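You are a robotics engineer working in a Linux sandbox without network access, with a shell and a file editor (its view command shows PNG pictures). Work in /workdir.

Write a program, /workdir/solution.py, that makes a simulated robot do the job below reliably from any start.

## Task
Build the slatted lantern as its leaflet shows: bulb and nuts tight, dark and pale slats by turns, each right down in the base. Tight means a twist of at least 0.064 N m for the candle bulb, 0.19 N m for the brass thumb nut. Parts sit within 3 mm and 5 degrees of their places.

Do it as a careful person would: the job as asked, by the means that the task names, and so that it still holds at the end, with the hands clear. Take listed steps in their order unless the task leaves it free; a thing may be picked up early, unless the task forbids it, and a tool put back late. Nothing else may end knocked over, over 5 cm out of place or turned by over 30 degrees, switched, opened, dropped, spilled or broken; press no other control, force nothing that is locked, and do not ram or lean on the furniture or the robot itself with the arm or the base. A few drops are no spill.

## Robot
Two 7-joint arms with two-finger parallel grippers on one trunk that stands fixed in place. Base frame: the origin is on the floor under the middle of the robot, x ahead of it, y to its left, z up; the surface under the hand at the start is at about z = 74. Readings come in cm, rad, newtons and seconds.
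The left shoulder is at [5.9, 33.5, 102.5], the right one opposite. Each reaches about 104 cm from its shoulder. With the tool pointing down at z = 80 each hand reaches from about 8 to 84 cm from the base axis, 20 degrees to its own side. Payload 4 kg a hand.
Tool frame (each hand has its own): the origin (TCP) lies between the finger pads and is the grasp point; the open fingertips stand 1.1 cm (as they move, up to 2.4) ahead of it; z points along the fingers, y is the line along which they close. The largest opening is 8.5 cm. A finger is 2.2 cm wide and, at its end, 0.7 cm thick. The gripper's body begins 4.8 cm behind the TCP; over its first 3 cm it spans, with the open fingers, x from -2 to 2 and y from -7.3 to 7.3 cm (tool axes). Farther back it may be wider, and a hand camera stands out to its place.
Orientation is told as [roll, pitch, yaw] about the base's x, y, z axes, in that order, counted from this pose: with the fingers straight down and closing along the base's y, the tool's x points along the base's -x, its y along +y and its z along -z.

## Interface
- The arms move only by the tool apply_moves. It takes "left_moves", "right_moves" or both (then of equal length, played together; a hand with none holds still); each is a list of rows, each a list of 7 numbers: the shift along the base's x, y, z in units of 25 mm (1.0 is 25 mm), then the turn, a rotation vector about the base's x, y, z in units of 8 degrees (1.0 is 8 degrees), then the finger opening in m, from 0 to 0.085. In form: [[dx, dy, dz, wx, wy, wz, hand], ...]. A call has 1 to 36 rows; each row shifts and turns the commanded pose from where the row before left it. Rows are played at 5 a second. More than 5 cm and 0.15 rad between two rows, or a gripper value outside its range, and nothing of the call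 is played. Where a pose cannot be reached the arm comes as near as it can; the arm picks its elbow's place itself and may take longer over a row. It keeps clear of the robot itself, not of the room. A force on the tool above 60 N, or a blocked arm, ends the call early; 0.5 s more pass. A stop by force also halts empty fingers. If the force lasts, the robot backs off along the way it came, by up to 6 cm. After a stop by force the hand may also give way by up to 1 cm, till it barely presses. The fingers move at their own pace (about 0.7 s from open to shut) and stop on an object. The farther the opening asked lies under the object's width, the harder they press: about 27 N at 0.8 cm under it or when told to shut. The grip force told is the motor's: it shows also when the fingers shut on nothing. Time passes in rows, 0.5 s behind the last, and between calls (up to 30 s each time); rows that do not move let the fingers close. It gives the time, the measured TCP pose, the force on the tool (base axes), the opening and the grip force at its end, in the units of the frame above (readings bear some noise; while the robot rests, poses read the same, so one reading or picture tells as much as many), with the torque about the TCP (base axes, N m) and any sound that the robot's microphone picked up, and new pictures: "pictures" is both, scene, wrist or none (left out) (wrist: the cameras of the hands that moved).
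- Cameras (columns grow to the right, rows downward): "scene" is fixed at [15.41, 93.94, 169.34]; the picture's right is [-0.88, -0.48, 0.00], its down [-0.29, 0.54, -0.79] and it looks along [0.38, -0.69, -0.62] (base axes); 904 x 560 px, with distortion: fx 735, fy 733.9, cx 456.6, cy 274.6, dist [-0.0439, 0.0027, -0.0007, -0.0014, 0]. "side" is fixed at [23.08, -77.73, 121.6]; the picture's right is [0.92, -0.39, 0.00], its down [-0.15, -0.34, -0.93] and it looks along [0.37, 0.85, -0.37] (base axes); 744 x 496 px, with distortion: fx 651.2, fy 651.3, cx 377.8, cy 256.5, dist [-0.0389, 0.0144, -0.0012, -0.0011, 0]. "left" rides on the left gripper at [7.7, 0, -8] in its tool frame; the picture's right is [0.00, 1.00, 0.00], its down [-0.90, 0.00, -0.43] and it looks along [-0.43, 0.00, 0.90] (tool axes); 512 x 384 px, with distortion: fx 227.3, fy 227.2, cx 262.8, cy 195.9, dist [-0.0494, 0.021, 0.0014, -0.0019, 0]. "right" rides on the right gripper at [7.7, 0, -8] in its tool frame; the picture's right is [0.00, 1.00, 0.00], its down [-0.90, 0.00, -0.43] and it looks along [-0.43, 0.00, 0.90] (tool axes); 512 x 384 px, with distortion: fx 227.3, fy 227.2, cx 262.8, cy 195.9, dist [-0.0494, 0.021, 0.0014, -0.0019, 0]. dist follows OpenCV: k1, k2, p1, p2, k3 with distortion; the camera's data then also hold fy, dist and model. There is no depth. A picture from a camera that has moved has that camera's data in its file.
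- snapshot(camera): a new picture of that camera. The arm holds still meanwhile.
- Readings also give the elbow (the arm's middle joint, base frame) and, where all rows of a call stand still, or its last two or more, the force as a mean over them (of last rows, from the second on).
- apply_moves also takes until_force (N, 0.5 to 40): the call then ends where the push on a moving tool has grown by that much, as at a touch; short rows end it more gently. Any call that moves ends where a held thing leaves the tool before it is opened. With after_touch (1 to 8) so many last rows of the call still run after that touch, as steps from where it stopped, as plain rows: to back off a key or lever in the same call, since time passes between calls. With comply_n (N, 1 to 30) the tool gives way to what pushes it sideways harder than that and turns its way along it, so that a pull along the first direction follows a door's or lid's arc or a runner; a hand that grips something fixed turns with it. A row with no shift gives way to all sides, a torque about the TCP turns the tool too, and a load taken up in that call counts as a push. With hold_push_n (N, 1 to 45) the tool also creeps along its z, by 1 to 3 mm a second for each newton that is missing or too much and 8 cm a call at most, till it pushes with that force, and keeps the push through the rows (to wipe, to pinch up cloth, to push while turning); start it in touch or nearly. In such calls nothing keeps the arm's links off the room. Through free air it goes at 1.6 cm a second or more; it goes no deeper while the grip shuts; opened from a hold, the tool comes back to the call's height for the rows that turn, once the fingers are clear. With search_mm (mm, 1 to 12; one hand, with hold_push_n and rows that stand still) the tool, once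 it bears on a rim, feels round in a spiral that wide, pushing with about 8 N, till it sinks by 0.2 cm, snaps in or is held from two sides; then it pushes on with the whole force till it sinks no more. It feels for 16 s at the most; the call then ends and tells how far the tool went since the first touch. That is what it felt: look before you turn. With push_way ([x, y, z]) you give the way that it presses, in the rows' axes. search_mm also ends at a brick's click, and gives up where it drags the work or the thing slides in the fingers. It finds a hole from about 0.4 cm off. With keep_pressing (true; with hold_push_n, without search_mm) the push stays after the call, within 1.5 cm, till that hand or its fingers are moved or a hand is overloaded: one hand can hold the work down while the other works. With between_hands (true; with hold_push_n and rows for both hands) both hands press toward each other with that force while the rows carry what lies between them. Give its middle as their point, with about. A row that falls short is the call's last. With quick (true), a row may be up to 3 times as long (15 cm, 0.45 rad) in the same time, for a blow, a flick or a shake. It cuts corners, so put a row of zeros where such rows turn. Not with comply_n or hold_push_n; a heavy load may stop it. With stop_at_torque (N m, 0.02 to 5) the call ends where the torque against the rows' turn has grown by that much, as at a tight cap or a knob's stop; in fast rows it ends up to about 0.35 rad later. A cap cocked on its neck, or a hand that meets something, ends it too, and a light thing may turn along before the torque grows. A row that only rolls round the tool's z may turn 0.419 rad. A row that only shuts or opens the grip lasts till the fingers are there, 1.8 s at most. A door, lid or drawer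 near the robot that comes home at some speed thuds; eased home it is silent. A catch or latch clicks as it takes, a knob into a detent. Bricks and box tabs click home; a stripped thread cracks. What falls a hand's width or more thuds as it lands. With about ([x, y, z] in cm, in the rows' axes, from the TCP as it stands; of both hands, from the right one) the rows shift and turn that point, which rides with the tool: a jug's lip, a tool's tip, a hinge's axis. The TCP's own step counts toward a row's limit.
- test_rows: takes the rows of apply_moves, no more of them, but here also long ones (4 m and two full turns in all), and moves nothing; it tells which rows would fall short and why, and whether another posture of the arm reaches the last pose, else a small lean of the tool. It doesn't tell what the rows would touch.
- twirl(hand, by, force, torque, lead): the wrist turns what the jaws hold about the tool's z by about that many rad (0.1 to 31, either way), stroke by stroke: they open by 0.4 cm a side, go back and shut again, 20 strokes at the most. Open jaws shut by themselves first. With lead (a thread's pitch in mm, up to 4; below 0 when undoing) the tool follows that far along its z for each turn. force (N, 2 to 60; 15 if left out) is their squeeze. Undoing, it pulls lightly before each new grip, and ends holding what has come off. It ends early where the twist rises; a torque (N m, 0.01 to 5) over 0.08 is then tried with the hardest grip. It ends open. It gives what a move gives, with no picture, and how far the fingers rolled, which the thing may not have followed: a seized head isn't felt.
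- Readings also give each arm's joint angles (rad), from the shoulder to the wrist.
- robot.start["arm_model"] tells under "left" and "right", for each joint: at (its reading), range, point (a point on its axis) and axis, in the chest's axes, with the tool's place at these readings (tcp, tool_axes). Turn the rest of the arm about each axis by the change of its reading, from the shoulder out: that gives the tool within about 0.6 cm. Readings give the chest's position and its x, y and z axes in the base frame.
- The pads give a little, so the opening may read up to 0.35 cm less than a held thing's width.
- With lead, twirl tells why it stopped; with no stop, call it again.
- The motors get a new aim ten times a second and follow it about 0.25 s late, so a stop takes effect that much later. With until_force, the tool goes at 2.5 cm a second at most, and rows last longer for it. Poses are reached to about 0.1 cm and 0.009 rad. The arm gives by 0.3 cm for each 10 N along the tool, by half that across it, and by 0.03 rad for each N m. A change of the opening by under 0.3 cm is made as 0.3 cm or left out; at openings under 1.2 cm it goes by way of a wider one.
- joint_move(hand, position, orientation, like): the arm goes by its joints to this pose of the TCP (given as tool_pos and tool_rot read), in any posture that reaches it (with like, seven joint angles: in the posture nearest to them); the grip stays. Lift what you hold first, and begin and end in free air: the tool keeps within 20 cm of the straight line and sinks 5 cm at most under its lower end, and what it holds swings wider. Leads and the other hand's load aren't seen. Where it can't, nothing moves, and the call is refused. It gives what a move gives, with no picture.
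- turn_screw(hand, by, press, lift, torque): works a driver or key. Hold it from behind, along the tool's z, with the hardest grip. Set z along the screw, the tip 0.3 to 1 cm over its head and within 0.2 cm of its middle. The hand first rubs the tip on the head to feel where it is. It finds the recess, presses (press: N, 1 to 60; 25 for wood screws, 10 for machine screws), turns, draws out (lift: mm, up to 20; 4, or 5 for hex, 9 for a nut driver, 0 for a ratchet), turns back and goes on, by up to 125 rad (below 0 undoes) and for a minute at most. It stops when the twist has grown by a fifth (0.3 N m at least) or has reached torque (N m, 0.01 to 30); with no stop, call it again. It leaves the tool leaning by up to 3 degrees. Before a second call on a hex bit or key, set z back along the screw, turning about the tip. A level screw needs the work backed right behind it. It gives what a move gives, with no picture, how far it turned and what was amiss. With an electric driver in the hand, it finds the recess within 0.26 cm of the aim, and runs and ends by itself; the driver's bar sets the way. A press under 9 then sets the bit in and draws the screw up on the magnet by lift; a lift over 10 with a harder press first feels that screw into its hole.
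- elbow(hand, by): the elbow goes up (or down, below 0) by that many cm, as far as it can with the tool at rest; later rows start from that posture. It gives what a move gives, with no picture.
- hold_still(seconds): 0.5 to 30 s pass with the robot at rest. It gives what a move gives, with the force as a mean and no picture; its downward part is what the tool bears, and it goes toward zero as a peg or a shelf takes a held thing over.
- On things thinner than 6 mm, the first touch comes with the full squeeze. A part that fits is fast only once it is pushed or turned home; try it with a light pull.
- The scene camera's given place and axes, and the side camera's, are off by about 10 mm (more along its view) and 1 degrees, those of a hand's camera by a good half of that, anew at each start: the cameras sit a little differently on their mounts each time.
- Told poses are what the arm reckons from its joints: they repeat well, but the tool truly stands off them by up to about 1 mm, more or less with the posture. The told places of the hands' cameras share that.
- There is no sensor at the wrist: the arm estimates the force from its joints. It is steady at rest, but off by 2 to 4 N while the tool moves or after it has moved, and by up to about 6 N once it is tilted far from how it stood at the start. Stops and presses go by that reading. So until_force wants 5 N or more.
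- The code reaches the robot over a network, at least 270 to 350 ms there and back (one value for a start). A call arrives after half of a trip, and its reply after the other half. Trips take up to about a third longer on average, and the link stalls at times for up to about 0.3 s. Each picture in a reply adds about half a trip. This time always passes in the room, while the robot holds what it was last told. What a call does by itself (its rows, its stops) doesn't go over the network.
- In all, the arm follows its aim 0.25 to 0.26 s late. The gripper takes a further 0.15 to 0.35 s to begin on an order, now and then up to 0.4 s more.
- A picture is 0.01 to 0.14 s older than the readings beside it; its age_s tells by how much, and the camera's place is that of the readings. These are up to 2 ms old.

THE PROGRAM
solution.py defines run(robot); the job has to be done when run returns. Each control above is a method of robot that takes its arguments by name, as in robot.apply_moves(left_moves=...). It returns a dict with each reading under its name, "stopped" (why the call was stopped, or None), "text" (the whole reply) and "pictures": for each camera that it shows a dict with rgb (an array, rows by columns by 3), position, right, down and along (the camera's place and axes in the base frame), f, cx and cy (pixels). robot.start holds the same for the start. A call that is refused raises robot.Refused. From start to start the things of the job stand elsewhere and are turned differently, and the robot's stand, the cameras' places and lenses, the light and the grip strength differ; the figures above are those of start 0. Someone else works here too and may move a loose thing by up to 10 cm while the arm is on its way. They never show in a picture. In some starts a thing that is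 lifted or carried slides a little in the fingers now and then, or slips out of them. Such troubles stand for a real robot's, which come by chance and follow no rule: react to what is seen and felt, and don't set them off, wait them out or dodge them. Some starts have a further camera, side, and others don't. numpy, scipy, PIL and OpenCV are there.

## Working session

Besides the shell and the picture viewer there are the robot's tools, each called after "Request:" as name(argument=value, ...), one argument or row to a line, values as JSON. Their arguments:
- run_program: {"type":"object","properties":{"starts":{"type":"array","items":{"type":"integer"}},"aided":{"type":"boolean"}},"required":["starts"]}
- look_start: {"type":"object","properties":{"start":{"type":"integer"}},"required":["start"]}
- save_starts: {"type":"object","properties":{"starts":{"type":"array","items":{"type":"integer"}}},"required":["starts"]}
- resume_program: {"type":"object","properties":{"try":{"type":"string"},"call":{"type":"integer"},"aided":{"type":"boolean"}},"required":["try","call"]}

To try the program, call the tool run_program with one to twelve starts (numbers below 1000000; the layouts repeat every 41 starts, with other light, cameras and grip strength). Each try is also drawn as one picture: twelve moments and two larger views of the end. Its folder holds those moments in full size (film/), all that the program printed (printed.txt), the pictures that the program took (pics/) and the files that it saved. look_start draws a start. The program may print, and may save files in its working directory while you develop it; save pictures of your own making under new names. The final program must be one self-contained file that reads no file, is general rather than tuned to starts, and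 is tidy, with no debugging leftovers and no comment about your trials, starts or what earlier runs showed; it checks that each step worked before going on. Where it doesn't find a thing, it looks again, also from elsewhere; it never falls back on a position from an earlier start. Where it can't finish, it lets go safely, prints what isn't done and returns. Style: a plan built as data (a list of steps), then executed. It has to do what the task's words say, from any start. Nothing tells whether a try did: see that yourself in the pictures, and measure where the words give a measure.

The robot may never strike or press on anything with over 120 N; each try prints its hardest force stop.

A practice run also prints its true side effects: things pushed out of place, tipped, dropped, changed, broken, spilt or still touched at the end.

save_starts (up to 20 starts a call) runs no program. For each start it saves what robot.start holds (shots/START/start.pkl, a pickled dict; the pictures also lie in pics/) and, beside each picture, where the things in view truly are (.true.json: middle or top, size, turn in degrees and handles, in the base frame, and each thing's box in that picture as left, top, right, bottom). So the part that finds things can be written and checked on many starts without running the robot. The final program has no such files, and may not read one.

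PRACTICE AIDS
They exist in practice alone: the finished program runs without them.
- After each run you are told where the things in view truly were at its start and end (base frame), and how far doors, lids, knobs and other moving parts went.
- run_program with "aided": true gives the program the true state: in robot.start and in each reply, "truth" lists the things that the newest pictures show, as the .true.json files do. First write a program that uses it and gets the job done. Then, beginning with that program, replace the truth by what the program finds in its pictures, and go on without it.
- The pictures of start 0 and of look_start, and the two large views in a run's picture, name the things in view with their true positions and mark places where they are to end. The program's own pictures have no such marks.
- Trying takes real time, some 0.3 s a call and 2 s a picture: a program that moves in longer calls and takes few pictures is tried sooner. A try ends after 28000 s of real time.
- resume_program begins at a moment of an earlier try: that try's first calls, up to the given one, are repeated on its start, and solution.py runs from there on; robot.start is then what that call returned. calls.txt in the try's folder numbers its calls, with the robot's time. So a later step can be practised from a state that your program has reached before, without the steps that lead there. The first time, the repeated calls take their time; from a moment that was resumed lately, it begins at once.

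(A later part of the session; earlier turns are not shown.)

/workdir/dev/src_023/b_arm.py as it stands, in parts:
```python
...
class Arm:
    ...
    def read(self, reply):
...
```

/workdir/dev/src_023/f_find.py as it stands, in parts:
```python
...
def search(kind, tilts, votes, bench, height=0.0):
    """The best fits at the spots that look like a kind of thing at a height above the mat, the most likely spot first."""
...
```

```bash
cd /workdir/dev; cat src/b_arm.py src/c_kit.py
```

```text
# ----------------------------------------------------------------------------------------------
# The hand's shape, the arm's reach and its moves
# ----------------------------------------------------------------------------------------------

WIDEST = 8.5
FINGER_SOLIDS = 14                          # so many of the hand's solids lie ahead of its camera
FAR_REACH, NEAR_REACH = 72.6, 27.0          # shoulder to wrist
ROLL_RANGE = (-2.85, 3.3)                   # the last joint; the elbow swings out for the upper end
CAMERA_MOUNT = pose((7.7, 0, -8.05), turn(-0.445 * Y) @ turn(math.pi / 2 * Z))


def fingertip(opening):
    """How far the fingertips stand ahead of the TCP."""
    return 1.1 + 0.93 * (math.sqrt(5.715 ** 2 - (opening / 2 - 0.49) ** 2) - 4.3)


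@lru_cache(None)
def hand_solids(opening):
    """The hand in its tool frame, as pairs of a solid and the room to keep round it."""
    tip, half = fingertip(opening), opening / 2
    knuckle = 5.2 + 0.16 * opening, -6.3 - 0.27 * opening
    solids = []
    for s in (-1, 1):
        joint = (0, s * (half + 1.9), tip - 4.5)
        solids += [(box((-1.1, 1.1), (s * half, s * (half + 0.75)), (tip - 3.8, tip)), 0.08),
                   (box((-0.75, 0.75), (s * (half + 0.7), s * (half + 1.3)), (tip - 4.2, tip - 1.6)), 0.15),
                   (box((-1.9, 1.9), (s * (half + 0.1), s * (half + 1.6)), (tip - 5.3, tip - 3.9)), 0.25),
                   (box((-1.4, 1.4), (s * (half + 1.6), s * (half + 2.9)), (tip - 5.6, tip - 3.9)), 0.25),
                   (bar(joint, (0, s * knuckle[0], knuckle[1] - 0.6), 1.4, 0.7), 0.3),
                   (bar((0, s * (half + 0.8), tip - 4.8), (0, s * 1.3, -7.6), 1.9, 0.6), 0.3)]
    solids += [(box((-2, 2), (-4.2, 4.2), (-10, -6.5)), 0.4),
               (box((-2, 2), (-2, 2), (-6.5, -4.8)), 0.3),
               (rod(3.9, -22, -9.7), 0.4),
               (rod(4.7, -35, -22), 0.8),
               (box((-5.8, -2), (-1.7, 1.7), (-11.8, -8)), 0.4),
               (box((3.5, 7.4), (-4.6, 4.6), (-16.3, -13.4)), 0.5),
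               (bar((3.6, 0, -12.1), (7.2, 0, -10.2), 0.6, 0.6), 0.5),
               (bar((7.65, 0, -8.3), (8.75, 0, -10.9), 1.3, 1.4), 0.6)]
    return solids


@lru_cache(None)
def hand_skin(opening):
    """Points on the hand, and the room that each is to keep."""
    skins = [(solid.skin(0.75 if room < 0.2 else 1.0 if room < 0.7 else 1.8), room)
             for solid, room in hand_solids(opening)]
    return np.vstack([s for s, _ in skins]), np.concatenate([np.full(len(s), room) for s, room in skins])


def swing_and_yaw(axes):
    """Splits tool axes into a yaw about the vertical and the level turn that follows it."""
    swing = turn_between(-Z, axes[:, 2])
    return turn_vector(swing), heading(swing.T @ axes @ DOWN)


def line(a, b, step=2.0, turn_step=0.1):
    """Poses on the straight way from a to b, without a."""
    distance, angle = gap_between(a, b)
    count = max(1, math.ceil(max(distance / step, angle / turn_step)))
    vector = turn_vector(b[:3, :3] @ a[:3, :3].T)
    return [pose(a[:3, 3] + t * (b[:3, 3] - a[:3, 3]), turn(t * vector) @ a[:3, :3])
            for t in np.arange(1, count + 1) / count]


class Arm:
    """One arm: what it can reach, what it was last told, and its moves."""

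    def __init__(self, robot, side):
        self.robot, self.side = robot, side
        self.sign = 1 if side == "left" else -1
        model = robot.start["arm_model"][side]
        points = np.array(model["point"]) + robot.start["chest position"]
        tcp = np.array(model["tcp"]) + robot.start["chest position"]
        self.shoulder = points[1]
        self.links = length(points[3] - points[1]), length(points[5] - points[3]), length(tcp - points[5])
        self.read(robot.start)
        self.aim = self.tool.copy()
        self.grip = WIDEST
        self.held = None
        self.lens_error, self.white = np.eye(4), np.full(3, 150.0)
        self.flange = np.eye(3)
        self.flange = self.joint_axes(self.joints).T @ self.mirror(self.tool[:3, :3])

    def read(self, reply):
        def value(name):
            return np.array(reply[f"{self.side}_{name}"], float)
        self.reply = reply
        self.tool = pose(value("tool_pos"), Rotation.from_euler("xyz", value("tool_rot")).as_matrix() @ DOWN)
        self.force, self.torque = value("contact_force"), value("torque")
        self.opening, self.squeeze = float(value("opening")), float(value("finger_force"))
        self.joints, self.elbow = value("joint angles"), value("elbow")

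    # Reach

    def mirror(self, axes):
        flip = np.diag([1.0, self.sign, 1.0])
        return flip @ axes @ flip

    @staticmethod
    def joint_axes(joints):
        axes = np.eye(3)
        for angle, axis in zip(joints, (-Z, Y, Z, Y, Z, Y, Z)):
            axes = axes @ turn(angle * axis)
        return axes

    def wrist(self, tool):
        return tool[:3, 3] - self.links[2] * tool[:3, 2]

    def stretch(self, tool):
        return length(self.wrist(tool) - self.shoulder)

    def elbow_for(self, tool, swivel=0.5):
        """Where the elbow is when it is swung outward from its highest place by the swivel."""
        upper, fore, _ = self.links
        span = min(max(self.stretch(tool), 12.0), upper + fore - 0.01)
        along = unit(self.wrist(tool) - self.shoulder)
        out = unit(np.cross(Z, along))
        foot = (upper ** 2 - fore ** 2 + span ** 2) / (2 * span)
        away = math.cos(swivel) * np.cross(along, out) + math.sin(swivel) * self.sign * out
        return self.shoulder + foot * along + math.sqrt(upper ** 2 - foot ** 2) * away

    def wrist_joints(self, tool):
        """The bend of the wrist and the roll of the last joint in the usual posture."""
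        flip = np.array([1.0, self.sign, 1.0])
        fore = unit(self.wrist(tool) - self.elbow_for(tool)) * flip
        local = (self.mirror(tool[:3, :3]) @ self.flange.T).T @ fore
        roll = math.atan2(local[1], -local[0])
        return math.acos(np.clip(local[2], -1, 1)), (roll - ROLL_RANGE[1]) % (2 * math.pi) + ROLL_RANGE[1] - 2 * math.pi

    def strain(self, tool):
        """0 for an easy pose, rising to 1 at the limit of what the arm can do."""
        stretch = self.stretch(tool)
        bend, roll = self.wrist_joints(tool)
        return max(0.0, (stretch - FAR_REACH) / 4 + 1, (NEAR_REACH - stretch) / 6 + 1, (bend - 1.65) / 0.3,
                   (0.7 - bend) / 0.4, (roll - ROLL_RANGE[1]) / 0.5 + 1, (ROLL_RANGE[0] - roll) / 0.3 + 1)

    def within_reach(self, tool):
        """The pose, leaned toward the shoulder about its TCP as far as the reach demands."""
        inward = self.shoulder - tool[:3, 3]
        for _ in range(60):
            if self.stretch(tool) <= FAR_REACH and self.wrist_joints(tool)[0] < 1.92:
                break
            tool = turned(tool, DEG * unit(np.cross(-tool[:3, 2], inward)), tool[:3, 3])
        return tool

    def sweep(self, a, b):
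        """Poses from a to b that roll the hand the way round that its last joint allows."""
        (swing_a, yaw_a), (swing_b, yaw_b) = swing_and_yaw(a[:3, :3]), swing_and_yaw(b[:3, :3])
        first = self.wrist_joints(a)[1]
        if a is self.tool:
            first = self.joints[6] + wrap(first - self.joints[6])
        for pace, extra in product((1, 0.5, 2), (0, 2 * math.pi, -2 * math.pi)):
            yaw = wrap(yaw_b - yaw_a) + extra
            count = max(1, math.ceil(max(length(b[:3, 3] - a[:3, 3]) / 4, (abs(yaw) + length(swing_b - swing_a)) / 0.14)))
            path = [self.within_reach(pose(a[:3, 3] + t ** pace * (b[:3, 3] - a[:3, 3]),
                                           turn(swing_a + t ** pace * (swing_b - swing_a)) @ facing(yaw_a + t * yaw, 0)))
                    for t in np.arange(1, count + 1) / count]
            rolls = [first] + [self.wrist_joints(p)[1] for p in path]
            steady = np.unwrap(rolls)
            if abs(steady[-1] - rolls[-1]) < 1 and min(first, ROLL_RANGE[0]) - 0.15 < steady.min() <= steady.max() < max(first, ROLL_RANGE[1]) + 0.15:
                return path
        return None

    def forearm(self, tool=None):
        if tool is None:
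            return bar(self.wrist(self.tool), self.elbow, 5, 5, "rod")
        return bar(self.wrist(tool), self.elbow_for(tool), 5, 5, "rod")

    def solids(self, tool=None, opening=None):
        """The hand and the forearm, where they stand or at a pose."""
        hand = hand_solids(round(self.opening if opening is None else opening, 1))
        return [solid.at(self.tool if tool is None else tool) for solid, _ in hand] + [self.forearm(tool)]

    def load(self):
        """Where the held part is."""
        return self.tool @ self.held.offset

    def grips_something(self, width):
        return width - 0.3 < self.opening < width + 0.45

    # Moves

    def rows(self, path, rest=0, quick=False):
        rows, last = [], self.aim
        for goal in path:
            for p in line(last, goal, 4.8, 0.3 if quick else 0.145):
                rows.append([*((p[:3, 3] - last[:3, 3]) / 2.5), *(turn_vector(p[:3, :3] @ last[:3, :3].T) / (8 * DEG))])
                last = p
        return [[float(v) for v in (*row, self.grip / 100)] for row in rows + [[0] * 6] * rest]

    def follow(self, path, rest=0, **options):
        """Plays a path; tells why it ended early, or None."""
        rows = self.rows(path, rest, "quick" in options)
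        size = math.ceil(len(rows) / math.ceil(len(rows) / 36))
        for first in range(0, len(rows), size):
            self.read(self.robot.apply_moves(**{f"{self.side}_moves": rows[first:first + size]}, **options))
            if self.reply["stopped"]:
                break
        goal = path[-1] if path else self.aim
        distance, angle = gap_between(self.tool, goal)
        missed = "the arm fell short" if distance > 1.2 or angle > 0.07 else None
        self.aim = self.tool.copy() if self.reply["stopped"] or missed else goal.copy()
        return self.reply["stopped"] or missed

    def go(self, path, exact=True):
        """Plays a path through free air; unless it is to be exact, the arm may fall short of its end."""
        self.aim = self.tool.copy()
        why = self.follow(path) if path else None
        if why and (exact or self.reply["stopped"]):
            raise Trouble(f"the {self.side} arm stopped: {why}")
        if self.held and not self.grips_something(self.held.width):
            raise Trouble(f"the {self.held.part.kind.name} slipped out of the {self.side} hand")

    def nudge(self, goal, step=2.0, **options):
        """A straight move by which the measured pose is to get to the goal; the arm's aims lie 1 mm and 0.5 deg apart."""
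        swing = turn_vector(goal[:3, :3] @ self.tool[:3, :3].T)
        axes = turn(swing * (np.abs(swing) > 0.33 * DEG)) @ self.aim[:3, :3]
        return self.follow(line(self.aim, pose(self.aim[:3, 3] + np.round(goal[:3, 3] - self.tool[:3, 3], 1), axes), step), **options)

    def unwind(self):
        """Brings a shoulder that is folded over backward into the usual posture, in which the arm reaches farther."""
        if self.joints[1] < 0 and abs(self.joints[0]) > math.pi / 2:
            self.go(line(self.tool, shifted(self.tool, max(110 - self.tool[2, 3], 0) * Z)))
            like = wrap(self.joints * (1, -1, 1, 1, 1, 1, 1) + (math.pi, 0, math.pi, 0, 0, 0, 0))
            self.read(self.robot.joint_move(hand=self.side, position=self.reply[f"{self.side}_tool_pos"],
                                            orientation=self.reply[f"{self.side}_tool_rot"], like=like.tolist()))
            self.aim = self.tool.copy()

        self.grip = min(max(opening, 0.0), WIDEST)
        self.follow([], rest=1)

# ----------------------------------------------------------------------------------------------
# The kit. A part's frame has its origin in the middle of its foot and z along its axis; the
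# lantern's frame has its origin in the middle of the base's top face.
# ----------------------------------------------------------------------------------------------

PITCH = 5.8                                 # rods and slots stand this far from the middle
BASE_HEIGHT, SOCKET_TOP, ROD_TIP = 2.4, 3.0, 14.8
FRAME_FOOT, FRAME_TOP = 13.0, 14.0
MAT_THICKNESS = 1.1
LEAD_IN = 0.7                               # the length of the tapered end of a slat or a rod
QUARTERS = [turn(k * math.pi / 2 * Z) for k in range(4)]
CORNERS = [(q @ (PITCH, PITCH, 0))[:2] for q in QUARTERS]


# Colours against the mat's: the range of log lightness, of log red over blue and of log green over both.
MAT = ((-0.7, 0.3), (-0.12, 0.06), (-0.03, 0.03))
WOOD = ((-0.45, 0.45), (0.24, 0.46), (-0.022, 0.024))
BRASS = ((-0.9, 0.6), (0.25, 1.2), (0.06, 0.4))
BLACK = ((-1.4, -0.45), (-0.02, 0.17), (-0.07, 0.03))
WHITE = ((-0.7, 0.45), (0.08, 0.23), (-0.03, 0.012))
CREAM = ((-0.2, 0.55), (0.07, 0.34), (0.004, 0.055))
DARK = ((-0.95, -0.22), (0.22, 0.5), (-0.1, -0.015))
PALE = ((-0.6, 0.3), (0.25, 0.48), (0.008, 0.06))


@dataclass(eq=False)
class Kind:
    name: str
    height: float
    solids: list
    colour: tuple
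    holes: list = ()                        # their mouths, which look darker than the face round them
    spins: int = 24                         # turns about its axis that leave it the same
    tilts: tuple = (0,)                     # at which it may come to rest, in degrees
    rests: tuple = (0,)                     # at which it may be set down on the mat
    raised: float = 0.4                     # how far above the mat it may be kept
    stand: list = ()                        # what it is kept on
    holds: list = ()                        # height of a grip, how far the fingertips pass it, and width
    leans: tuple = (0, 5, 10, 15, 20, 30, 45, -10, -20, -30, -45)
    side_holds: list = ()                   # for a part that does not stand as it should; the best first
    reversible: bool = False                # whether its ends are alike
    white_foot: float = 0.0                 # up to this height it is paler than its colour
    taper: tuple = (0, 0, 0)                # the share of its width and thickness that its foot lacks

    @lru_cache(None)
    def skin(self):
        return np.vstack([solid.skin(0.8) for solid in self.solids])

    @lru_cache(None)
    def core(self):
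        """Points inside it that can be made out from all sides."""
        bulk = max(solid.half.prod() for solid in self.solids)
        inner = [Solid(solid.form, solid.place, np.maximum(solid.half - 0.6, 0.01)).skin(1.3)
                 for solid in self.solids if solid.half.prod() > 0.25 * bulk]
        return np.unique(np.round(np.vstack(inner) * 2) / 2, axis=0)

    def tapered(self, points):
        return points * (1 - np.outer(np.clip(1 - points[:, 2] / LEAD_IN, 0, 1), self.taper))

    def tinted(self):
        """Points that show its colour."""
        return self.core()[self.core()[:, 2] >= self.white_foot] if self.white_foot else self.core()


def mouths(radius, *heights):
    return [rod(radius, z, z) for z in heights]


def slot_mouth(x, y, z):
    return box((x - 0.38, x + 0.38), (y - 1.33, y + 1.33), (z, z))


def slot_mouths(z):
    return [slot_mouth(PITCH, y, z).at(pose(axes=q)) for q in QUARTERS for y in (-1.9, 1.9)]


SLAT_SHAPE = dict(height=17.7, solids=[box((-1.2, 1.2), (-0.25, 0.25), (0, 15.5)), box((-1.6, 1.6), (-0.25, 0.25), (15.5, 17.7))],
                  taper=(0.17, 0.3, 0), spins=2, tilts=(0, 90), rests=(90,),
                  holds=[(17.3, 0.9, 0.5), (17.5, 0.3, 0.5)], leans=(15, 25, 35, 45, 55, 59, 63, 67),
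                  side_holds=[(h, 0.9, w) for h in (9.5, 11.5, 7.5, 5.5, 13.5, 3.5, 1.5) for w in (0.5, 2.4)] + [(16.6, 0.9, 3.2), (16.6, 0.9, 0.5)])
COLLAR = Kind("brass collar", 1.4, [rod(2.83, 0, 1.38, bore=2.62)], BRASS, mouths(1.35, 0.22), tilts=(0, 20, 180), rests=(0, 180),
              holds=[(0.9, 0.75, 5.66)], side_holds=[(0.7, 1.0, 5.66), (0.7, 0.2, 5.66)])
BULB = Kind("candle bulb", 8.6, [rod(0.62, 0.1, 2.2), rod(1.72, 1.4, 8.6, form="egg")], CREAM, tilts=(0, 45, 82, 98), rests=(98,),
            white_foot=3.5, holds=[(5.3, 1.1, 3.45)], leans=(0,),
            side_holds=[(5.0, 1.1, 3.45), (0.6, 0.5, 1.35), (5.0, 0.5, 3.45), (4.2, 0.5, 3.45), (5.8, 0.5, 3.45), (0.2, 0.4, 1.35),
                        (6.8, 0.5, 3.35), (3.2, 0.5, 3.35), (-0.3, 0.4, 1.35)])
SHADE = Kind("opal shade", 11.0, [rod(2.5, 0, 11)], WHITE, mouths(2.22, 0, 11), tilts=(0, 90), rests=(0, 90), reversible=True,
             holds=[(9.8, 1.2, 5.0)], side_holds=[(h, 1.1, 5.0) for h in (4.5, 3, 1.3)])
SLEEVE = Kind("corner sleeve", 13.0, [rod(0.79, 0, 13)], BLACK, mouths(0.38, 0, 13), tilts=(0, 90), rests=(0, 90), reversible=True,
              stand=[rod(0.4, 0, 3.5)], holds=[(11.8, 1.2, 1.55)], leans=(0, 10, 20, 30, 40, 50),
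              side_holds=[(h, 1.0, 1.55) for h in (6.5, 5, 3.5, 2, 0.7)])
FRAME = Kind("top frame", 1.0, [box((4, 7.5), (-7.5, 4), (0, 1)).at(pose(axes=q)) for q in QUARTERS], WOOD,
             slot_mouths(1) + [rod(0.38, 1, 1, x, y) for x, y in CORNERS], spins=4, raised=1.5,
             stand=[box((4.8, 6.8), (-8.8, 8.8), (-1.2, 0)).at(pose(axes=q)) for q in QUARTERS],
             holds=[(0.5, 1.0, 3.5), (0.6, 0.4, 3.5)], leans=(0, 10, 20, 30, -10, -20, -30), side_holds=[(0.5, 1.0, 3.5)])
NUT = Kind("thumb nut", 1.6, [rod(0.58, 0, 0.5), rod(1.18, 0.5, 1.6)], BRASS, mouths(0.32, 0, 1.6), tilts=(0, 38, 90, 140, 180),
           rests=(0, 90, 180), holds=[(1.05, 0.7, 2.4)], side_holds=[(1.05, 0.7, 2.4), (1.05, 0.2, 2.4)])
DARK_SLAT = Kind("dark slat", colour=DARK, **SLAT_SHAPE)
PALE_SLAT = Kind("pale slat", colour=PALE, **SLAT_SHAPE)
SLATS = (DARK_SLAT, PALE_SLAT)
KIT = {FRAME: 1, SLEEVE: 4, DARK_SLAT: 4, PALE_SLAT: 4, SHADE: 1, COLLAR: 1, BULB: 1, NUT: 4}
BASE = Kind("base", 0.0, [box((-7.5, 7.5), (-7.5, 7.5), (-BASE_HEIGHT, 0)), rod(1.2, 0, SOCKET_TOP)]
            + [rod(0.3, 0, ROD_TIP, x, y) for x, y in CORNERS], WOOD, slot_mouths(0) + mouths(0.73, SOCKET_TOP), spins=4)
RACK = Kind("slat rack", 3.25, [box((-10, 10), (-2.2, 2.2), (0, 3.25))], WOOD, spins=2)
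SLOT_DEPTH = 2.85
RACK_SLOTS = [pose((x, 0, RACK.height - SLOT_DEPTH), QUARTERS[1]) for x in (-7.5, -2.5, 2.5, 7.5)]
HOLDER = Kind("bulb holder", 2.2, [box((-2, 2), (-2, 2), (0, 2.2))], WOOD, mouths(0.7, 2.2), spins=4)
FINGERS = Kind("open fingers", 0.0, [solid for s in (-1, 1) for solid in (
    box((-1.08, 0.85), (s * 4.25, s * 4.4), (-2.7, 1.0)), box((0, 1.08), (s * 4.415, s * 4.91), (-2.7, 0.7)))], WOOD)
CLEATS = [box((7.5, 8.7), (-4.2, 4.2), (-BASE_HEIGHT, -1.2)).at(pose(axes=q)) for q in QUARTERS]


@dataclass(eq=False)
class Part:
    kind: Kind
    place: np.ndarray
    merit: float = 1.0                      # how well the pictures agreed with it
    seat: np.ndarray = None                 # where it belongs, once it is there for good

    def solids(self):
        return [solid.at(self.place) for solid in self.kind.solids]

    def middle(self):
        return carry(self.place, (0, 0, self.kind.height / 2))


@dataclass
class Hold:
    """A part in a hand, with its pose in the tool's frame."""
    part: Part
    offset: np.ndarray
    width: float
    interim: bool = False                   # whether the other hand is to take it over


@dataclass
class Bench:
    """All that is known about the things on the table."""
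    floor: float = 75.0                     # the mat's top; the table is at about 74
    lantern: np.ndarray = None
    mat: Solid = None
    area: tuple = None                      # where loose parts are looked for
    surroundings: list = field(default_factory=list)        # the table and what rises behind it
    stands: list = field(default_factory=list)              # what the sleeves and the frame are kept on
    fixtures: list = field(default_factory=list)
    parts: list = field(default_factory=list)

    def things(self, *without):
        """The solids that stand on the mat."""
        cleats = [] if self.lantern is None else [solid.at(self.lantern) for solid in CLEATS]
        return cleats + [solid for part in self.fixtures + self.parts if part not in without for solid in part.solids()]

    def solids(self, *without):
        return [self.mat, *self.surroundings, *self.stands, *self.things(*without)]

    def all(self, kind):
        return [part for part in self.fixtures + self.parts if part.kind is kind]

    def fitted(self, *kinds):
        return [part for part in self.parts if part.kind in kinds and part.seat is not None]

    def loose(self, *kinds):
        return [part for part in self.parts if part.kind in kinds and part.seat is None]

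    def surrounds(self, part):
        """Whether a part is on or in the lantern."""
        return np.abs(carry(inverse(self.lantern), part.middle())[:2]).max() < 7.5

    def ceiling(self):
        """The height above which the way is free."""
        return self.floor + 20.0
```

```bash
cd /workdir/dev; cat dbg.py; cat lg mv.sh; cat t58.py; ls /workdir/runs
```

```text
# ---- development harness ----
import sys, time, pickle, traceback, io
np.set_printoptions(precision=2, suppress=True, linewidth=220)
RESUME = globals().get('RESUME')          # (folder, step number)
STOP_AT = globals().get('STOP_AT', 99)
def desc(T):
    s, y = swing_and_yaw(T[:3, :3]); return f'{T[:3,3].round(2)} yaw {y/DEG:.0f} lean {length(s)/DEG:.0f}'
def pdesc(T):
    return f'{T[:3,3].round(2)} ax {(np.arcsin(np.clip(T[:2,2],-1,1))/DEG).round(1)} tilt {tilt(T)/DEG:.1f} hd {heading(T)/DEG:.1f}'
def extra(rep):
    return ' | '.join(l for l in rep['text'].split('\n') if l and not l.startswith(('left_', 'right_', 'time', 'chest', 'left joints', 'right joints', 'picture')))
class Proxy:
    def __init__(s, robot, n=0):
        s.r = robot; s.n = n; s.start = robot.start; s.Refused = robot.Refused; s.t = robot.start.get('time', 0); s.f = open('moves.txt', 'w', buffering=1); s.pics = 0; s.truth = None; s.truths = []
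    def __getattr__(s, name):
        fn = getattr(s.r, name)
        def call(**kw):
            s.n += 1; rep = fn(**kw); s.t = rep.get('time', s.t)
            if rep.get('truth'): s.truth = rep['truth']
            if name == 'snapshot': s.truths = (s.truths + [rep.get('truth')])[-14:]
            if name == 'snapshot':
                s.pics += 1; print(s.n, 'snap', kw['camera'], s.pics, file=s.f); return rep
            sides = [x for x in ('left', 'right') if kw.get(x + '_moves') or kw.get('hand') == x] or ['left', 'right']
            for x in sides:
                T = pose(rep[x + '_tool_pos'], Rotation.from_euler('xyz', rep[x + '_tool_rot']).as_matrix() @ DOWN)
                print(s.n, f't={s.t}', name, x[0], len(kw.get(x + '_moves') or ()), {k: v for k, v in kw.items() if 'moves' not in k} or '', desc(T), 'f', rep[x + '_contact_force'], 'tq', rep[x + '_torque'],
                      'op', rep[x + '_opening'], 'sq', rep[x + '_finger_force'], 'q', np.array(rep[x + '_joint angles']), extra(rep)[:260], file=s.f)
            if name == 'twirl': print('    twirl', s.n, extra(rep), [k for k in rep if not k.startswith(('left', 'right'))])
            if 'sound' in rep['text'] or 'thud' in rep['text'] or 'crack' in rep['text']: print('    SOUND', s.n, extra(rep)[:200])
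            return rep
        return call
KINDS_ = {k.name: k for k in [*KIT, BASE, RACK, HOLDER, FINGERS]}
class Pk(pickle.Pickler):
    def persistent_id(s, o):
        return ('kind', o.name) if isinstance(o, Kind) else ('robot', 0) if isinstance(o, Proxy) else None
    def reducer_override(s, o):
        if type(o) in (Cell, Arm, Bench, Part, Hold, Solid):
            return dict, ([('__cls', type(o).__name__)],), None, None, iter([(k, v) for k, v in o.__dict__.items() if k != 'reply'])
        return NotImplemented
def load_cell(f, robot):
    class U(pickle.Unpickler):
        def persistent_load(s, p): return KINDS_[p[1]] if p[0] == 'kind' else robot
    seen = {}
    def mk(o):
        if isinstance(o, dict) and '__cls' in o:
            if id(o) not in seen:
                c = globals()[o['__cls']]; x = seen[id(o)] = c.__new__(c)
                x.__dict__.update({k: mk(v) for k, v in o.items() if k != '__cls'})
            return seen[id(o)]
        return type(o)(mk(v) for v in o) if type(o) in (list, tuple) else o
    raw = U(open(f, 'rb')).load()
    out = mk(raw); b = (out['cell'] if isinstance(out, dict) else out).bench
    if b is not None and 'stands' not in b.__dict__: b.stands, b.surroundings = b.surroundings[2:], b.surroundings[:2]
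    return out
def wrapf(name, post=None, pre=None, owner=None):
    old = getattr(owner, name) if owner else globals()[name]
    def new(*a, **k):
        st = pre(*a, **k) if pre else None
        t0 = time.process_time(); r = old(*a, **k)
        if post: post(r, st, time.process_time() - t0, *a, **k)
        return r
    setattr(owner, name, new) if owner else globals().__setitem__(name, new)
SIGHTS = [0]
def pre_sight(cell, part, arms, *a, **k):
    SIGHTS[0] += 1
    Pk(open(f'sight_{cell.robot.n:03d}.pkl', 'wb')).dump(dict(cell=cell, part=part, arms=[x.side for x in arms], args=a, kw=k, pic=cell.robot.pics))
    return part.place.copy()
def post_sight(body, was, dt, cell, part, arms, *a, **k):
    d = part.place[:3, 3] - was[:3, 3]
    print(f'    sight {cell.robot.n} {"".join(x.side[0] for x in arms)} {part.kind.name}: {pdesc(part.place)} moved {d} {gap_between(was, part.place)[1]/DEG:.1f}deg merit {body.merit():.2f} agr {body.agreement:.2f} seen {body.seen:.2f} cpu {dt:.1f}',
          *[f'| {g.kind.name} off {(g.place[:3,3]-g.seat[:3,3])} {wrap(heading(g.place)-heading(g.seat))/DEG:.1f}' for g in cell.bench.fitted(FRAME, COLLAR) if g is not part and len(arms) > 1 and (g.kind is FRAME) == (part.kind in (NUT, *SLATS))])
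wrapf('sight', post_sight, pre_sight, Cell)
def post_survey(r, st, dt, cell, *a):
    print(f'    survey cpu {dt:.0f} lantern {pdesc(cell.bench.lantern)}')
    for p in cell.bench.parts + cell.bench.fixtures[1:]:
        if (p.seat is None or p.kind is HOLDER) and (p.kind not in (SLEEVE, *SLATS) or cell.surveys > 1): print(f'      {p.kind.name} {pdesc(p.place)} {p.merit:.2f}')
def pre_stock(bench, views, hints=()):
    P = CELL[0].robot; Pk(open(f'stock_{P.n:04d}.pkl', 'wb')).dump(dict(cell=CELL[0], hints=list(hints), pic=P.pics, places=[v.place for v in views], screens=[v.screens for v in views], truths=P.truths, dropped=DROPPED[:]))
CELL = [None]; DROPPED = []
wrapf('survey', post_survey, lambda cell, *a: CELL.__setitem__(0, cell), Cell)
wrapf('take_stock', None, pre_stock)
wrapf('pick', None, lambda cell, tr: print('    pick', cell.robot.n, tr.arm.side, desc(tr.pick), 'held', desc(inverse(tr.held.offset)), 'open', tr.opening, 'cost %.2f' % tr.cost))
wrapf('lower', lambda r, st, dt, arm, goal, force: print(f'    lower {arm.robot.n} short {arm.load()[2,3]-goal[2,3]:.2f} miss {(arm.load()[:2,3]-goal[:2,3])} f {arm.force} op {arm.opening} {"TOUCH" if arm.reply["stopped"] else ""}'))
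wrapf('steer', lambda r, n, dt, arm, goal: print(f'    steer {arm.robot.n} x{arm.robot.n-n} miss {arm.load()[:3,3]-goal[:3,3]} ax {(arm.load()[:2,2]-goal[:2,2])/DEG} tool {desc(arm.tool)}'), lambda arm, goal: arm.robot.n)
wrapf('is_tight', lambda r, n, dt, arm, *a: print(f'    is_tight {n}-{arm.robot.n} ->', r), lambda arm, *a: arm.robot.n)
wrapf('best_handover', lambda r, st, dt, g, t, b, c: print('    meet', g.robot.n, g.side, len(c), r and f'{desc(r[0])} | take {desc(r[1])} | grip {desc(inverse(r[2].offset))} {r[2].width}', f'cpu {dt:.1f}'))
wrapf('best_shove', lambda r, st, dt, *a: print('    shove', r and (r[0].side, r[1], desc(r[2][0]), (r[2][-1] - r[2][0])[:3, 3]), f'cpu {dt:.1f}'))
wrapf('best_stroke', lambda r, st, dt, *a: print('    stroke', r[0] and r[0].side, len(r[1]) - 1, r[1] and desc(r[1][0]), f'cpu {dt:.1f}'))
wrapf('watch', lambda r, st, dt, cell, worker, *a: print('    watch', cell.robot.n, desc(cell.other(worker).tool), f'cpu {dt:.1f}'), None, Cell)
wrapf('recover', None, lambda cell, seat: print('  RECOVER', cell.robot.n))
_carry_out = carry_out
def carry_out(cell, step):
    n = cell.number = getattr(cell, 'number', -1) + 1
    if n >= STOP_AT: raise SystemExit
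    Pk(open(f'state_{n:02d}.pkl', 'wb')).dump(cell)
    print(f'STEP {n} call {cell.robot.n} t={cell.robot.t} real {time.time()-T0:.0f}: {step.title}')
    return _carry_out(cell, step)
_run, _Cell, _make_plan = run, Cell, make_plan
def run(robot):
    global T0, Cell, make_plan
    T0 = time.time(); out = sys.stdout; sys.stdout = open('log.txt', 'w', buffering=1); p = Proxy(robot)
    if RESUME:
        cell = load_cell(f'/workdir/runs/{RESUME[0]}/state_{RESUME[1]:02d}.pkl', p); cell.number = RESUME[1] - 1; p.n = RESUME[2]
        for a in cell.arms: a.reply = robot.start
        cell.__dict__.setdefault('dim_spots', [])
        Cell = lambda r: cell; make_plan = lambda: _make_plan()[RESUME[1]:]
    try: _run(p)
    except SystemExit: print('stopped early')
    except Exception: traceback.print_exc(file=sys.stdout)
    print(f'END call {p.n} t={p.t} real {time.time()-T0:.0f} pics {p.pics}')
    sys.stdout.close(); sys.stdout = out
    L = open('log.txt').read().split('\n')
    print('\n'.join(l[:160] for l in L if l and not l.startswith((' ', 'STEP')))[-1200:])
#!/bin/bash
# lg RUN FROMSTEP [TOSTEP]: compact log
sed -n "/^STEP $2 /,/^STEP ${3:-99} /p" /workdir/runs/$1/log.txt | grep -v "^      " | sed -E 's/ cpu [0-9.]+//; s/\| brass collar.*//; s/ agr [0-9.]+//; s/ tilt [0-9.]+//; s/corner |thumb |brass |candle |opal |top //; s/\[ +/[/g; s/ +\]/]/g; s/  +/ /g; s/ held .* open/ open/' | cut -c1-190
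#!/bin/bash
# mv.sh RUN FROM TO : compact moves
awk -v a=$2 -v b=$3 '$1>=a && $1<=b' /workdir/runs/$1/moves.txt | sed -E 's/apply_moves/am/; s/\[ +/[/g; s/ +\]/]/g; s/  +/ /g; s/ q \[[^]]*\]//; s/stop_at_torque/sat/; s/until_force/uf/; s/; the commanded.*//; s/ \((left|right) hand\)//; s/, / /g' | cut -c1-${W:-200}
# insertion statistics
import re,glob,collections,sys
S=collections.defaultdict(list)
for f in sorted(glob.glob('/workdir/runs/0[12]*/log.txt')):
    run=f.split('/')[-2]
    if int(run[:3])<int(sys.argv[1]): continue
    L=open(f).read().split('\nSTEP ')
    mv={}
    for l in open(f.replace('log.txt','moves.txt')):
        if 'search_mm' in l: mv[int(l.split()[0])]=l
    for blk in L[1:]:
        title=blk.split('\n')[0].split(': ')[1]; kind=title.split()[0] if 'slat' not in title else 'slat'
        lines=blk.split('\n'); ev=[]
        for i,l in enumerate(lines):
            m=re.match(r'\s+lower (\d+) short (\S+) miss \[(.*?)\] f \[(.*?)\] op (\S+) ?(TOUCH)?',l)
            if m:
                n=int(m[1]); mm=[float(x) for x in m[3].split()]
                ev.append(('S' if n-1 in mv else '')+f'{float(m[2]):.2f}'+(f'({mm[0]:.2f},{mm[1]:.2f})' if kind in sys.argv else ''))
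            elif 'RECOVER' in l and ev: ev.append('|')
        if ev: S[kind].append((run,title,ev))
for k,v in S.items():
    print(k,len(v),'first try',sum(len(e)==1 for _,_,e in v))
    for run,t,e in v:
        if len(e)>1: print('    ',run,t,' '.join(e)[:200])
003_start4
004_start4
005_start4
006_start0
006_start19
006_start2
006_start22
006_start6
006_start9
007_start4
008_start4
009_start4
009_start6
010_start4
011_start4
012_start4
013_start42
013_start43
013_start48
013_start51
013_start52
013_start54
013_start62
013_start66
013_start74
013_start76
013_start80
013_start81
014_start10
014_start11
014_start4
014_start5
015_start10
015_start12
015_start13
015_start9
016_start12
016_start13
016_start15
016_start9
017_start0
017_start22
017_start76
017_start80
018_start16
018_start17
018_start18
018_start4
019_start20
019_start21
019_start23
019_start25
020_start121
020_start84
020_start88
020_start97
021_start125
021_start138
021_start83
021_start85
022_start166
022_start179
022_start89
022_start90
023_start101
023_start106
023_start220
023_start96
```

```bash
cd /workdir/dev; python t58.py 18 collar | sed -n '/^collar/,/^bulb/p'; for r in 023_start220 023_start106 023_start96 022_start166 022_start179; do echo == $r; ./lg $r 1 2 | head -24; done
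```

```text
collar 16 first try 10
     020_start97 collar over the socket 2.94(0.03,-0.01) 0.09(0.02,0.02)
     021_start83 collar over the socket 2.78(0.03,0.08) | 2.83(0.03,-0.07) S-0.13(0.16,-0.13)
     022_start89 collar over the socket 3.05(0.11,-0.09) 2.40(0.14,0.03) 1.92(0.01,0.12) S-0.04(0.22,0.10)
     022_start90 collar over the socket 3.12(0.02,-0.05) 3.08(0.04,-0.02) S0.01(-0.15,-0.12)
     023_start106 collar over the socket 2.73(0.14,-0.03) 3.65(0.07,0.08) | 0.03(-0.02,-0.01)
     023_start220 collar over the socket 2.79(0.09,0.04) 3.39(0.26,-0.04) S2.08(1.38,0.02) | 0.00(0.06,0.00)
bulb 16 first try 16
== 023_start220
STEP 1 call 21 t=29.1 real 105: collar over the socket
 pick 21 left [72.73 18.93 77.5] yaw 30 lean 15 open 7.46 cost 0.30
 sight 23 l collar: [72.94 19.16 75.18] ax [-0. -0.] hd 0.0 moved [-0.06 0.07 -0.] 0.0deg merit 0.82 seen 1.00
 sight 25 l collar: [72.94 19.27 75.18] ax [0.3 -0.3] hd 0.0 moved [0. 0.11 0.] 0.4deg merit 0.82 seen 1.00
 sight 31 l collar: [67.01 0.99 95.36] ax [0.4 0.7] hd -0.1 moved [-0.05 0.02 0.04] 0.8deg merit 0.42 seen 1.00
 watch 32 [70.93 -13.71 92.54] yaw 105 lean 35
 sight 35 lr collar: [66.97 0.85 81.13] ax [2.8 1.4] hd -0.0 moved [-0.03 -0.05 -0.04] 2.4deg merit 0.44 seen 1.63
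 steer 39 x4 miss [0.02 0.02 -0.03] ax [-0.1 -0.2] tool [66.73 0.93 83.45] yaw -0 lean 18
 lower 40 short 2.79 miss [0.09 0.04] f [-2.2 0.9 -1.9] op 5.62 TOUCH
 sight 42 lr collar: [67.11 0.88 80.56] ax [15.8 -0.7] hd 0.3 moved [-0.06 -0.09 0.19] 15.8deg merit 0.55 seen 1.61
 sight 45 lr collar: [67.01 0.88 81.21] ax [16. -1.2] hd 0.3 moved [-0.05 0.03 -0.16] 0.5deg merit 0.56 seen 1.66
 steer 48 x3 miss [-0.02 0.03 -0.01] ax [0.11 0.29] tool [66.19 1.05 83.28] yaw 0 lean 34
 lower 49 short 3.39 miss [0.26 -0.04] f [2.6 0.5 -2.1] op 5.62 TOUCH
 sight 51 lr collar: [67.43 0.98 80.91] ax [0.6 0.5] hd 0.1 moved [0.08 0.1 -0.06] 0.5deg merit 0.62 seen 1.69
 lower 53 short 2.08 miss [1.38 0.02] f [-1.2 1.2 0.1] op 5.66 TOUCH
 sight 55 lr collar: [68.55 0.9 79.61] ax [-1.8 1.3] hd 0.3 moved [0.08 -0.05 -0.05] 1.8deg merit 0.08 seen 1.63
collar over the socket: the collar slipped out of the left hand
 RECOVER 57
 survey lantern [67.08 0.93 77.58] ax [0. 0.] hd -0.0
 pick 85 left [70.12 1.15 81.32] yaw -180 lean 16 open 7.46 cost 0.73
 sight 87 l collar: [70.34 1.22 79.02] ax [29.3 0.] hd 89.9 moved [0.09 0.08 -0.] 0.0deg merit 0.65 seen 0.95
 sight 89 l collar: [70.31 1.21 79.02] ax [29.3 3.1] hd 96.0 moved [-0.03 -0.02 0.] 6.1deg merit 0.66 seen 0.95
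 meet 94 left 7 None
 meet 94 left 7 [50. 1.69 106.61] yaw -90 lean 70 | take [50. -0.86 106.4] yaw -180 lean 65 | grip [-0. 0. -0.25] yaw 143 lean 180 5.66
== 023_start106
STEP 1 call 21 t=27.7 real 102: collar over the socket
 pick 21 left [73.06 22.03 77.55] yaw 30 lean 15 open 7.46 cost 0.30
 sight 23 l collar: [73.39 22.23 75.23] ax [0. -0.] hd 0.0 moved [0.05 0.05 0.] 0.0deg merit 0.80 seen 1.00
 sight 25 l collar: [73.42 22.24 75.23] ax [0. 0.] hd 0.0 moved [0.04 0.01 -0.] 0.0deg merit 0.01 seen 1.00
collar over the socket: the collar is not where it was
 RECOVER 25
 survey lantern [67.01 6. 77.63] ax [0. 0.] hd -0.0
 pick 51 left [67.74 23.34 77.55] yaw 30 lean 15 open 7.46 cost 0.38
 sight 53 l collar: [68.05 23.53 75.23] ax [0. 0.] hd 0.0 moved [0.03 0.03 0.] 0.0deg merit 0.83 seen 1.00
 sight 55 l collar: [68.12 23.55 75.24] ax [0.3 -0.1] hd 0.0 moved [0.07 0.03 0.01] 0.3deg merit 0.80 seen 1.00
 sight 61 l collar: [66.88 5.96 95.32] ax [0.5 0.3] hd 0.1 moved [-0.08 -0.08 0.05] 0.8deg merit 0.44 seen 1.00
 watch 62 [70.72 -8.65 92.63] yaw 105 lean 35
 sight 65 lr collar: [66.74 5.98 81.25] ax [3. 0.8] hd -0.5 moved [-0.13 0.11 -0.06] 2.0deg merit 0.45 seen 1.72
 steer 67 x2 miss [-0.02 -0.04 -0.09] ax [0.16 -0.07] tool [66.75 5.91 83.47] yaw -0 lean 18
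 lower 68 short 2.73 miss [0.14 -0.03] f [1.5 0.8 0.3] op 5.68 TOUCH
 sight 70 lr collar: [66.96 5.96 80.51] ax [20.3 -1.4] hd -0.2 moved [-0.19 -0.01 0.14] 20.7deg merit 0.50 seen 1.66
 sight 73 lr collar: [66.83 5.92 81.27] ax [20.2 -1.3] hd -0.2 moved [0.08 -0.02 0.04] 0.3deg merit 0.43 seen 1.67
 steer 77 x4 miss [0.03 0.03 0.15] ax [-0.41 0.1] tool [66.15 6.06 83.34] yaw 0 lean 39
 lower 78 short 3.65 miss [0.07 0.08] f [2.1 1.6 0.1] op 5.68 TOUCH
 sight 80 lr collar: [66.84 6.1 81.31] ax [16.1 0.3] hd -0.0 moved [-0.23 0.01 0.03] 16.0deg merit 0.35 seen 1.65
 sight 83 lr collar: [66.91 6.16 81.63] ax [16. 0.4] hd 0.1 moved [0.02 0.02 0.06] 0.2deg merit 0.34 seen 1.65
collar over the socket: the left arm stopped: the arm fell short
 RECOVER 84
 meet 87 left 6 None
== 023_start96
STEP 1 call 21 t=27.6 real 104: collar over the socket
 pick 21 left [75.89 16.92 77.4] yaw 30 lean 5 open 7.46 cost 2.04
 sight 23 l collar: [76.02 17.02 75.22] ax [0. 0.] hd 0.0 moved [0.04 0.05 -0.] 0.0deg merit 0.84 seen 1.00
 sight 25 l collar: [76.08 17.06 75.22] ax [0.2 -0.1] hd -0.0 moved [0.06 0.04 0.] 0.2deg merit 0.84 seen 1.00
 sight 31 l collar: [66.94 1.05 95.27] ax [0.5 0.4] hd 0.1 moved [-0.09 -0.11 0.] 0.7deg merit 0.34 seen 1.00
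 watch 32 [53.68 -6.67 92.47] yaw 30 lean 35
 sight 35 lr collar: [66.8 0.9 81.22] ax [0.7 0.3] hd 0.1 moved [-0.06 0.1 0.05] 0.2deg merit 0.46 seen 1.83
 steer 37 x2 miss [0.05 0.03 0.03] ax [0.05 0.03] tool [66.98 1.05 83.45] yaw 0 lean 6
 lower 38 short 0.04 miss [0.06 -0.09] f [-0.7 1. 3.8] op 5.6 
 sight 40 lr collar: [67.02 0.92 77.64] ax [1.5 -0.3] hd 0.1 moved [-0. 0. -0.02] 1.6deg merit 0.52 seen 1.40
 sight 44 lr collar: [67.01 0.91 77.63] ax [0.6 0.7] hd 0.1 moved [0.05 -0.09 0.02] 1.0deg merit 0.73 seen 1.69
STEP 2 call 44 t=93.5 real 207: bulb into the socket
== 022_start166
STEP 1 call 21 t=29.3 real 106: collar over the socket
 pick 21 left [51.56 38.4 77.55] yaw 30 lean 15 open 7.46 cost 0.39
 sight 23 l collar: [51.77 38.56 75.23] ax [-0. 0.] hd 0.0 moved [-0.05 0. -0.] 0.0deg merit 0.77 seen 1.00
 sight 25 l collar: [51.84 38.55 75.24] ax [0. -0.2] hd 0.0 moved [0.07 -0.01 0.] 0.2deg merit 0.72 seen 1.00
 sight 31 l collar: [66.96 6.01 95.28] ax [0.4 0.2] hd 0.4 moved [-0.01 0.02 0.09] 0.6deg merit 0.29 seen 1.00
 watch 32 [70.89 -8.62 92.71] yaw 105 lean 35
 sight 35 lr collar: [66.81 6.06 81.31] ax [1.1 0.4] hd -0.1 moved [-0.09 0.02 0.03] 0.6deg merit 0.43 seen 1.68
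 steer 38 x3 miss [0.04 -0.01 0.05] ax [0.03 -0.06] tool [66.72 5.9 83.52] yaw -0 lean 16
 lower 39 short 0.09 miss [0.02 -0.06] f [-1.8 3. 6.3] op 5.68 
 sight 41 lr collar: [66.98 5.88 77.7] ax [1.1 -0.1] hd -0.1 moved [-0. -0.02 -0.02] 1.2deg merit 0.53 seen 1.26
 sight 45 lr collar: [66.99 5.88 77.67] ax [0.2 0.3] hd -0.1 moved [0.04 -0.08 0.04] 0.4deg merit 0.75 seen 1.68
STEP 2 call 45 t=103.0 real 216: bulb into the socket
== 022_start179
STEP 1 call 21 t=31.1 real 111: collar over the socket
 pick 21 left [72.54 18.99 77.51] yaw 30 lean 15 open 7.46 cost 0.31
 sight 23 l collar: [72.82 19.17 75.19] ax [0. -0.] hd 0.0 moved [0.02 0.03 -0.] 0.0deg merit 0.83 seen 1.00
 sight 25 l collar: [72.91 19.22 75.19] ax [0.3 -0.2] hd 0.0 moved [0.08 0.05 0.01] 0.4deg merit 0.80 seen 1.00
 sight 31 l collar: [66.93 0.94 95.09] ax [2.6 0.2] hd -0.3 moved [0. -0.08 -0.09] 2.6deg merit 0.31 seen 1.00
 watch 32 [70.91 -13.79 92.24] yaw 105 lean 35
 sight 35 lr collar: [66.75 0.95 81.19] ax [2.5 0.9] hd 0.4 moved [-0.15 0.1 0.02] 0.2deg merit 0.45 seen 1.73
 steer 38 x3 miss [-0.05 0.03 -0.07] ax [-0.14 -0.3] tool [66.49 0.96 83.48] yaw 0 lean 18
 lower 39 short 0.03 miss [-0.05 0.02] f [0.4 0.4 0.5] op 5.61 TOUCH
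 sight 41 lr collar: [66.83 0.94 77.63] ax [0.7 -0.3] hd 0.3 moved [0.01 -0.06 0.01] 0.7deg merit 0.35 seen 1.31
 sight 45 lr collar: [66.81 0.94 77.6] ax [0. 0.7] hd 0.3 moved [-0.07 -0.04 0.01] 0.7deg merit 0.72 seen 1.69
STEP 2 call 45 t=105.6 real 220: bulb into the socket
```

```bash
cd /workdir/runs; ls 023_start96 | grep -v "pkl" ; cd /workdir/dev; cat > t63.py <<'E'
import re,glob,numpy as np
def vec(s): return np.array([float(x) for x in s.split()])
for f in sorted(glob.glob('/workdir/runs/0[12]*/log.txt')):
    run=f.split('/')[-2]
    if int(run[:3])<15: continue
    T=open(f).read()
    m=re.search(r'lantern \[(.*?)\]',T)
    if not m or '\nSTEP 1 ' not in T: continue
    lan=vec(m[1]); blk=T.split('\nSTEP 1 ')[1].split('\nSTEP ')[0].split('\n')
    i=next((k for k,l in enumerate(blk) if l.strip().startswith('lower') ),None)
    if i is None: continue
    s=[l for l in blk[:i] if 'sight' in l and ' lr ' in l]
    if not s: continue
    s=s[-1]; ax=re.search(r'ax \[(.*?)\]',s)[1]
    st=[l for l in blk[:i] if 'steer' in l][-1]
    miss=re.search(r'miss \[(.*?)\]',st)[1]; tool=re.search(r'yaw.*',st)[0]
    lo=re.search(r'short (\S+) miss \[(.*?)\]',blk[i]); nx=blk[i+1]
    ax2=re.search(r'ax \[(.*?)\]',nx)
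    last=[l for l in blk if 'sight' in l][-1]; p=vec(re.search(r': \[(.*?)\]',last)[1])-lan
    w=[l for l in blk[:i] if 'watch' in l][-1]
    print(run[4:].ljust(9),'gate ax',vec(ax),'steer',vec(miss)[:2],tool,'| short',lo[1],vec(lo[2]),'ax',ax2 and vec(ax2[1]),'| final',p.round(2),'| watch',re.search(r'yaw \S+',w)[0])
E
python t63.py
```

```text
calls.txt
film
film.png
log.txt
moves.txt
pics
printed.txt
solution.py
start10   gate ax [-0. -0.] steer [-0.06  0.01] yaw 0 lean 18 | short -0.02 [-0.03  0.07] ax [ 2.3 -0. ] | final [-0.03  0.09  0.01] | watch yaw -75
start12   gate ax [2.9 0.2] steer [0.06 0.01] yaw 0 lean 18 | short 2.87 [0.02 0.02] ax [10.7  0.2] | final [-0.06  0.03  0.  ] | watch yaw 105
start13   gate ax [ 1.5 -0. ] steer [-0.04 -0.01] yaw 0 lean 16 | short 0.07 [ 0.05 -0.01] ax [ 1.6 -1.1] | final [ 0.09 -0.01  0.01] | watch yaw 90
start9    gate ax [ 3.6 -0.6] steer [0.   0.04] yaw -0 lean 19 | short 2.58 [0.06 0.11] ax [15.   0.5] | final [-0.07 -0.05 -0.01] | watch yaw 105
start12   gate ax [2.7 0.5] steer [0.04 0.01] yaw 0 lean 18 | short 0.02 [ 0.04 -0.01] ax [1.2 0. ] | final [ 0.02 -0.08  0.02] | watch yaw 105
start13   gate ax [ 1.2 -0.2] steer [0.02 0.03] yaw -0 lean 16 | short 0.05 [0.04 0.08] ax [ 1.6 -0.4] | final [0.06 0.04 0.02] | watch yaw 90
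start15   gate ax [2.3 0.2] steer [0.01 0.08] yaw -0 lean 17 | short 2.52 [0.11 0.08] ax [18.9 -0.7] | final [ 0.07 -0.05 -0.04] | watch yaw 105
start9    gate ax [2.5 0.5] steer [-0.03  0.06] yaw -0 lean 17 | short -0.04 [-0.02  0.09] ax [2.9 0.2] | final [ 0.02  0.02 -0.02] | watch yaw 105
start0    gate ax [ 3.6 -0.2] steer [0.03 0.03] yaw -0 lean 18 | short -0.01 [ 0.1  -0.04] ax [-0.2  0.6] | final [ 0.05  0.01 -0.03] | watch yaw 105
start22   gate ax [1.2 0.4] steer [ 0.02 -0.03] yaw -0 lean 1 | short 3.06 [0.13 0.01] ax [ 0.6 -0.1] | final [-0.06 -0.03 -0.04] | watch yaw 30
start76   gate ax [ 1.2 -0. ] steer [-0.05 -0.01] yaw 0 lean 16 | short 0.12 [-0.03 -0.08] ax [ 1.8 -0.6] | final [ 0.03 -0.09  0.01] | watch yaw 90
start80   gate ax [ 1.1 -0.1] steer [-0.01 -0.03] yaw 0 lean 16 | short 0.03 [ 0.01 -0.07] ax [1.2 0.1] | final [ 0.09 -0.06 -0.03] | watch yaw 105
start121  gate ax [ 2.5 -0.5] steer [-0.01  0.04] yaw -0 lean 18 | short -0.06 [0.04 0.03] ax [ 1.3 -0.8] | final [0.04 0.   0.05] | watch yaw 105
start84   gate ax [3.1 0.1] steer [-0.04  0.04] yaw -0 lean 18 | short 0.03 [ 0.03 -0.01] ax [1.5 0. ] | final [ 0.03 -0.02  0.01] | watch yaw 105
start88   gate ax [ 0.8 -0.8] steer [ 0.02 -0.04] yaw 0 lean 16 | short -0.11 [ 0.11 -0.08] ax [ 1.2 -0.2] | final [ 0.05 -0.06  0.03] | watch yaw 105
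start97   gate ax [ 1.  -0.3] steer [-0.05 -0.04] yaw 0 lean 16 | short 2.94 [ 0.03 -0.01] ax [ 3.4 -1. ] | final [0.06 0.05 0.02] | watch yaw 105
start125  gate ax [ 0.9 -0.2] steer [-0.05  0.03] yaw -0 lean 16 | short 0.06 [0.07 0.  ] ax [ 1.3 -0.6] | final [-0.01 -0.01  0.  ] | watch yaw 105
start138  gate ax [1.  0.3] steer [-0.04  0.05] yaw -0 lean 16 | short 0.01 [0.02 0.05] ax [1.  0.1] | final [0.06 0.05 0.05] | watch yaw 105
start83   gate ax [-0.   0.5] steer [-0.03  0.06] yaw -0 lean 23 | short 2.78 [0.03 0.08] ax [15.8 -0.6] | final [ 0.12 -0.06 -0.07] | watch yaw 105
start85   gate ax [2.8 1.2] steer [-0.04 -0.03] yaw -0 lean 19 | short 0.22 [ 0.03 -0.03] ax [ 3.3 -0.7] | final [0.01 0.   0.04] | watch yaw 105
start166  gate ax [1.1 0.4] steer [ 0.04 -0.01] yaw -0 lean 16 | short 0.09 [ 0.02 -0.06] ax [ 1.1 -0.1] | final [ 0.04 -0.08  0.03] | watch yaw 105
start179  gate ax [2.5 0.9] steer [-0.05  0.03] yaw 0 lean 18 | short 0.03 [-0.05  0.02] ax [ 0.7 -0.3] | final [-0.07 -0.04  0.01] | watch yaw 105
start89   gate ax [ 1.1 -0.1] steer [0.01 0.06] yaw 0 lean 1 | short 3.05 [ 0.11 -0.09] ax [ 1.  -0.2] | final [-0.08 -0.09  0.02] | watch yaw 30
start90   gate ax [ 0.2 -0.5] steer [0.03 0.02] yaw 0 lean 18 | short 3.12 [ 0.02 -0.05] ax [ 0.2 -1.3] | final [-0.02 -0.12 -0.02] | watch yaw 105
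start101  gate ax [ 1.2 -0.1] steer [-0.01 -0.01] yaw -0 lean 6 | short 0.09 [ 0.   -0.07] ax [ 1.1 -0.3] | final [-0.03 -0.09 -0.01] | watch yaw 30
start106  gate ax [3.  0.8] steer [-0.02 -0.04] yaw -0 lean 18 | short 2.73 [ 0.14 -0.03] ax [20.3 -1.4] | final [-0.01 -0.03  0.07] | watch yaw 105
start220  gate ax [2.8 1.4] steer [0.02 0.02] yaw -0 lean 18 | short 2.79 [0.09 0.04] ax [15.8 -0.7] | final [ 0.05 -0.03  0.05] | watch yaw 105
start96   gate ax [0.7 0.3] steer [0.05 0.03] yaw 0 lean 6 | short 0.04 [ 0.06 -0.09] ax [ 1.5 -0.3] | final [ 0.05 -0.09  0.01] | watch yaw 30
```

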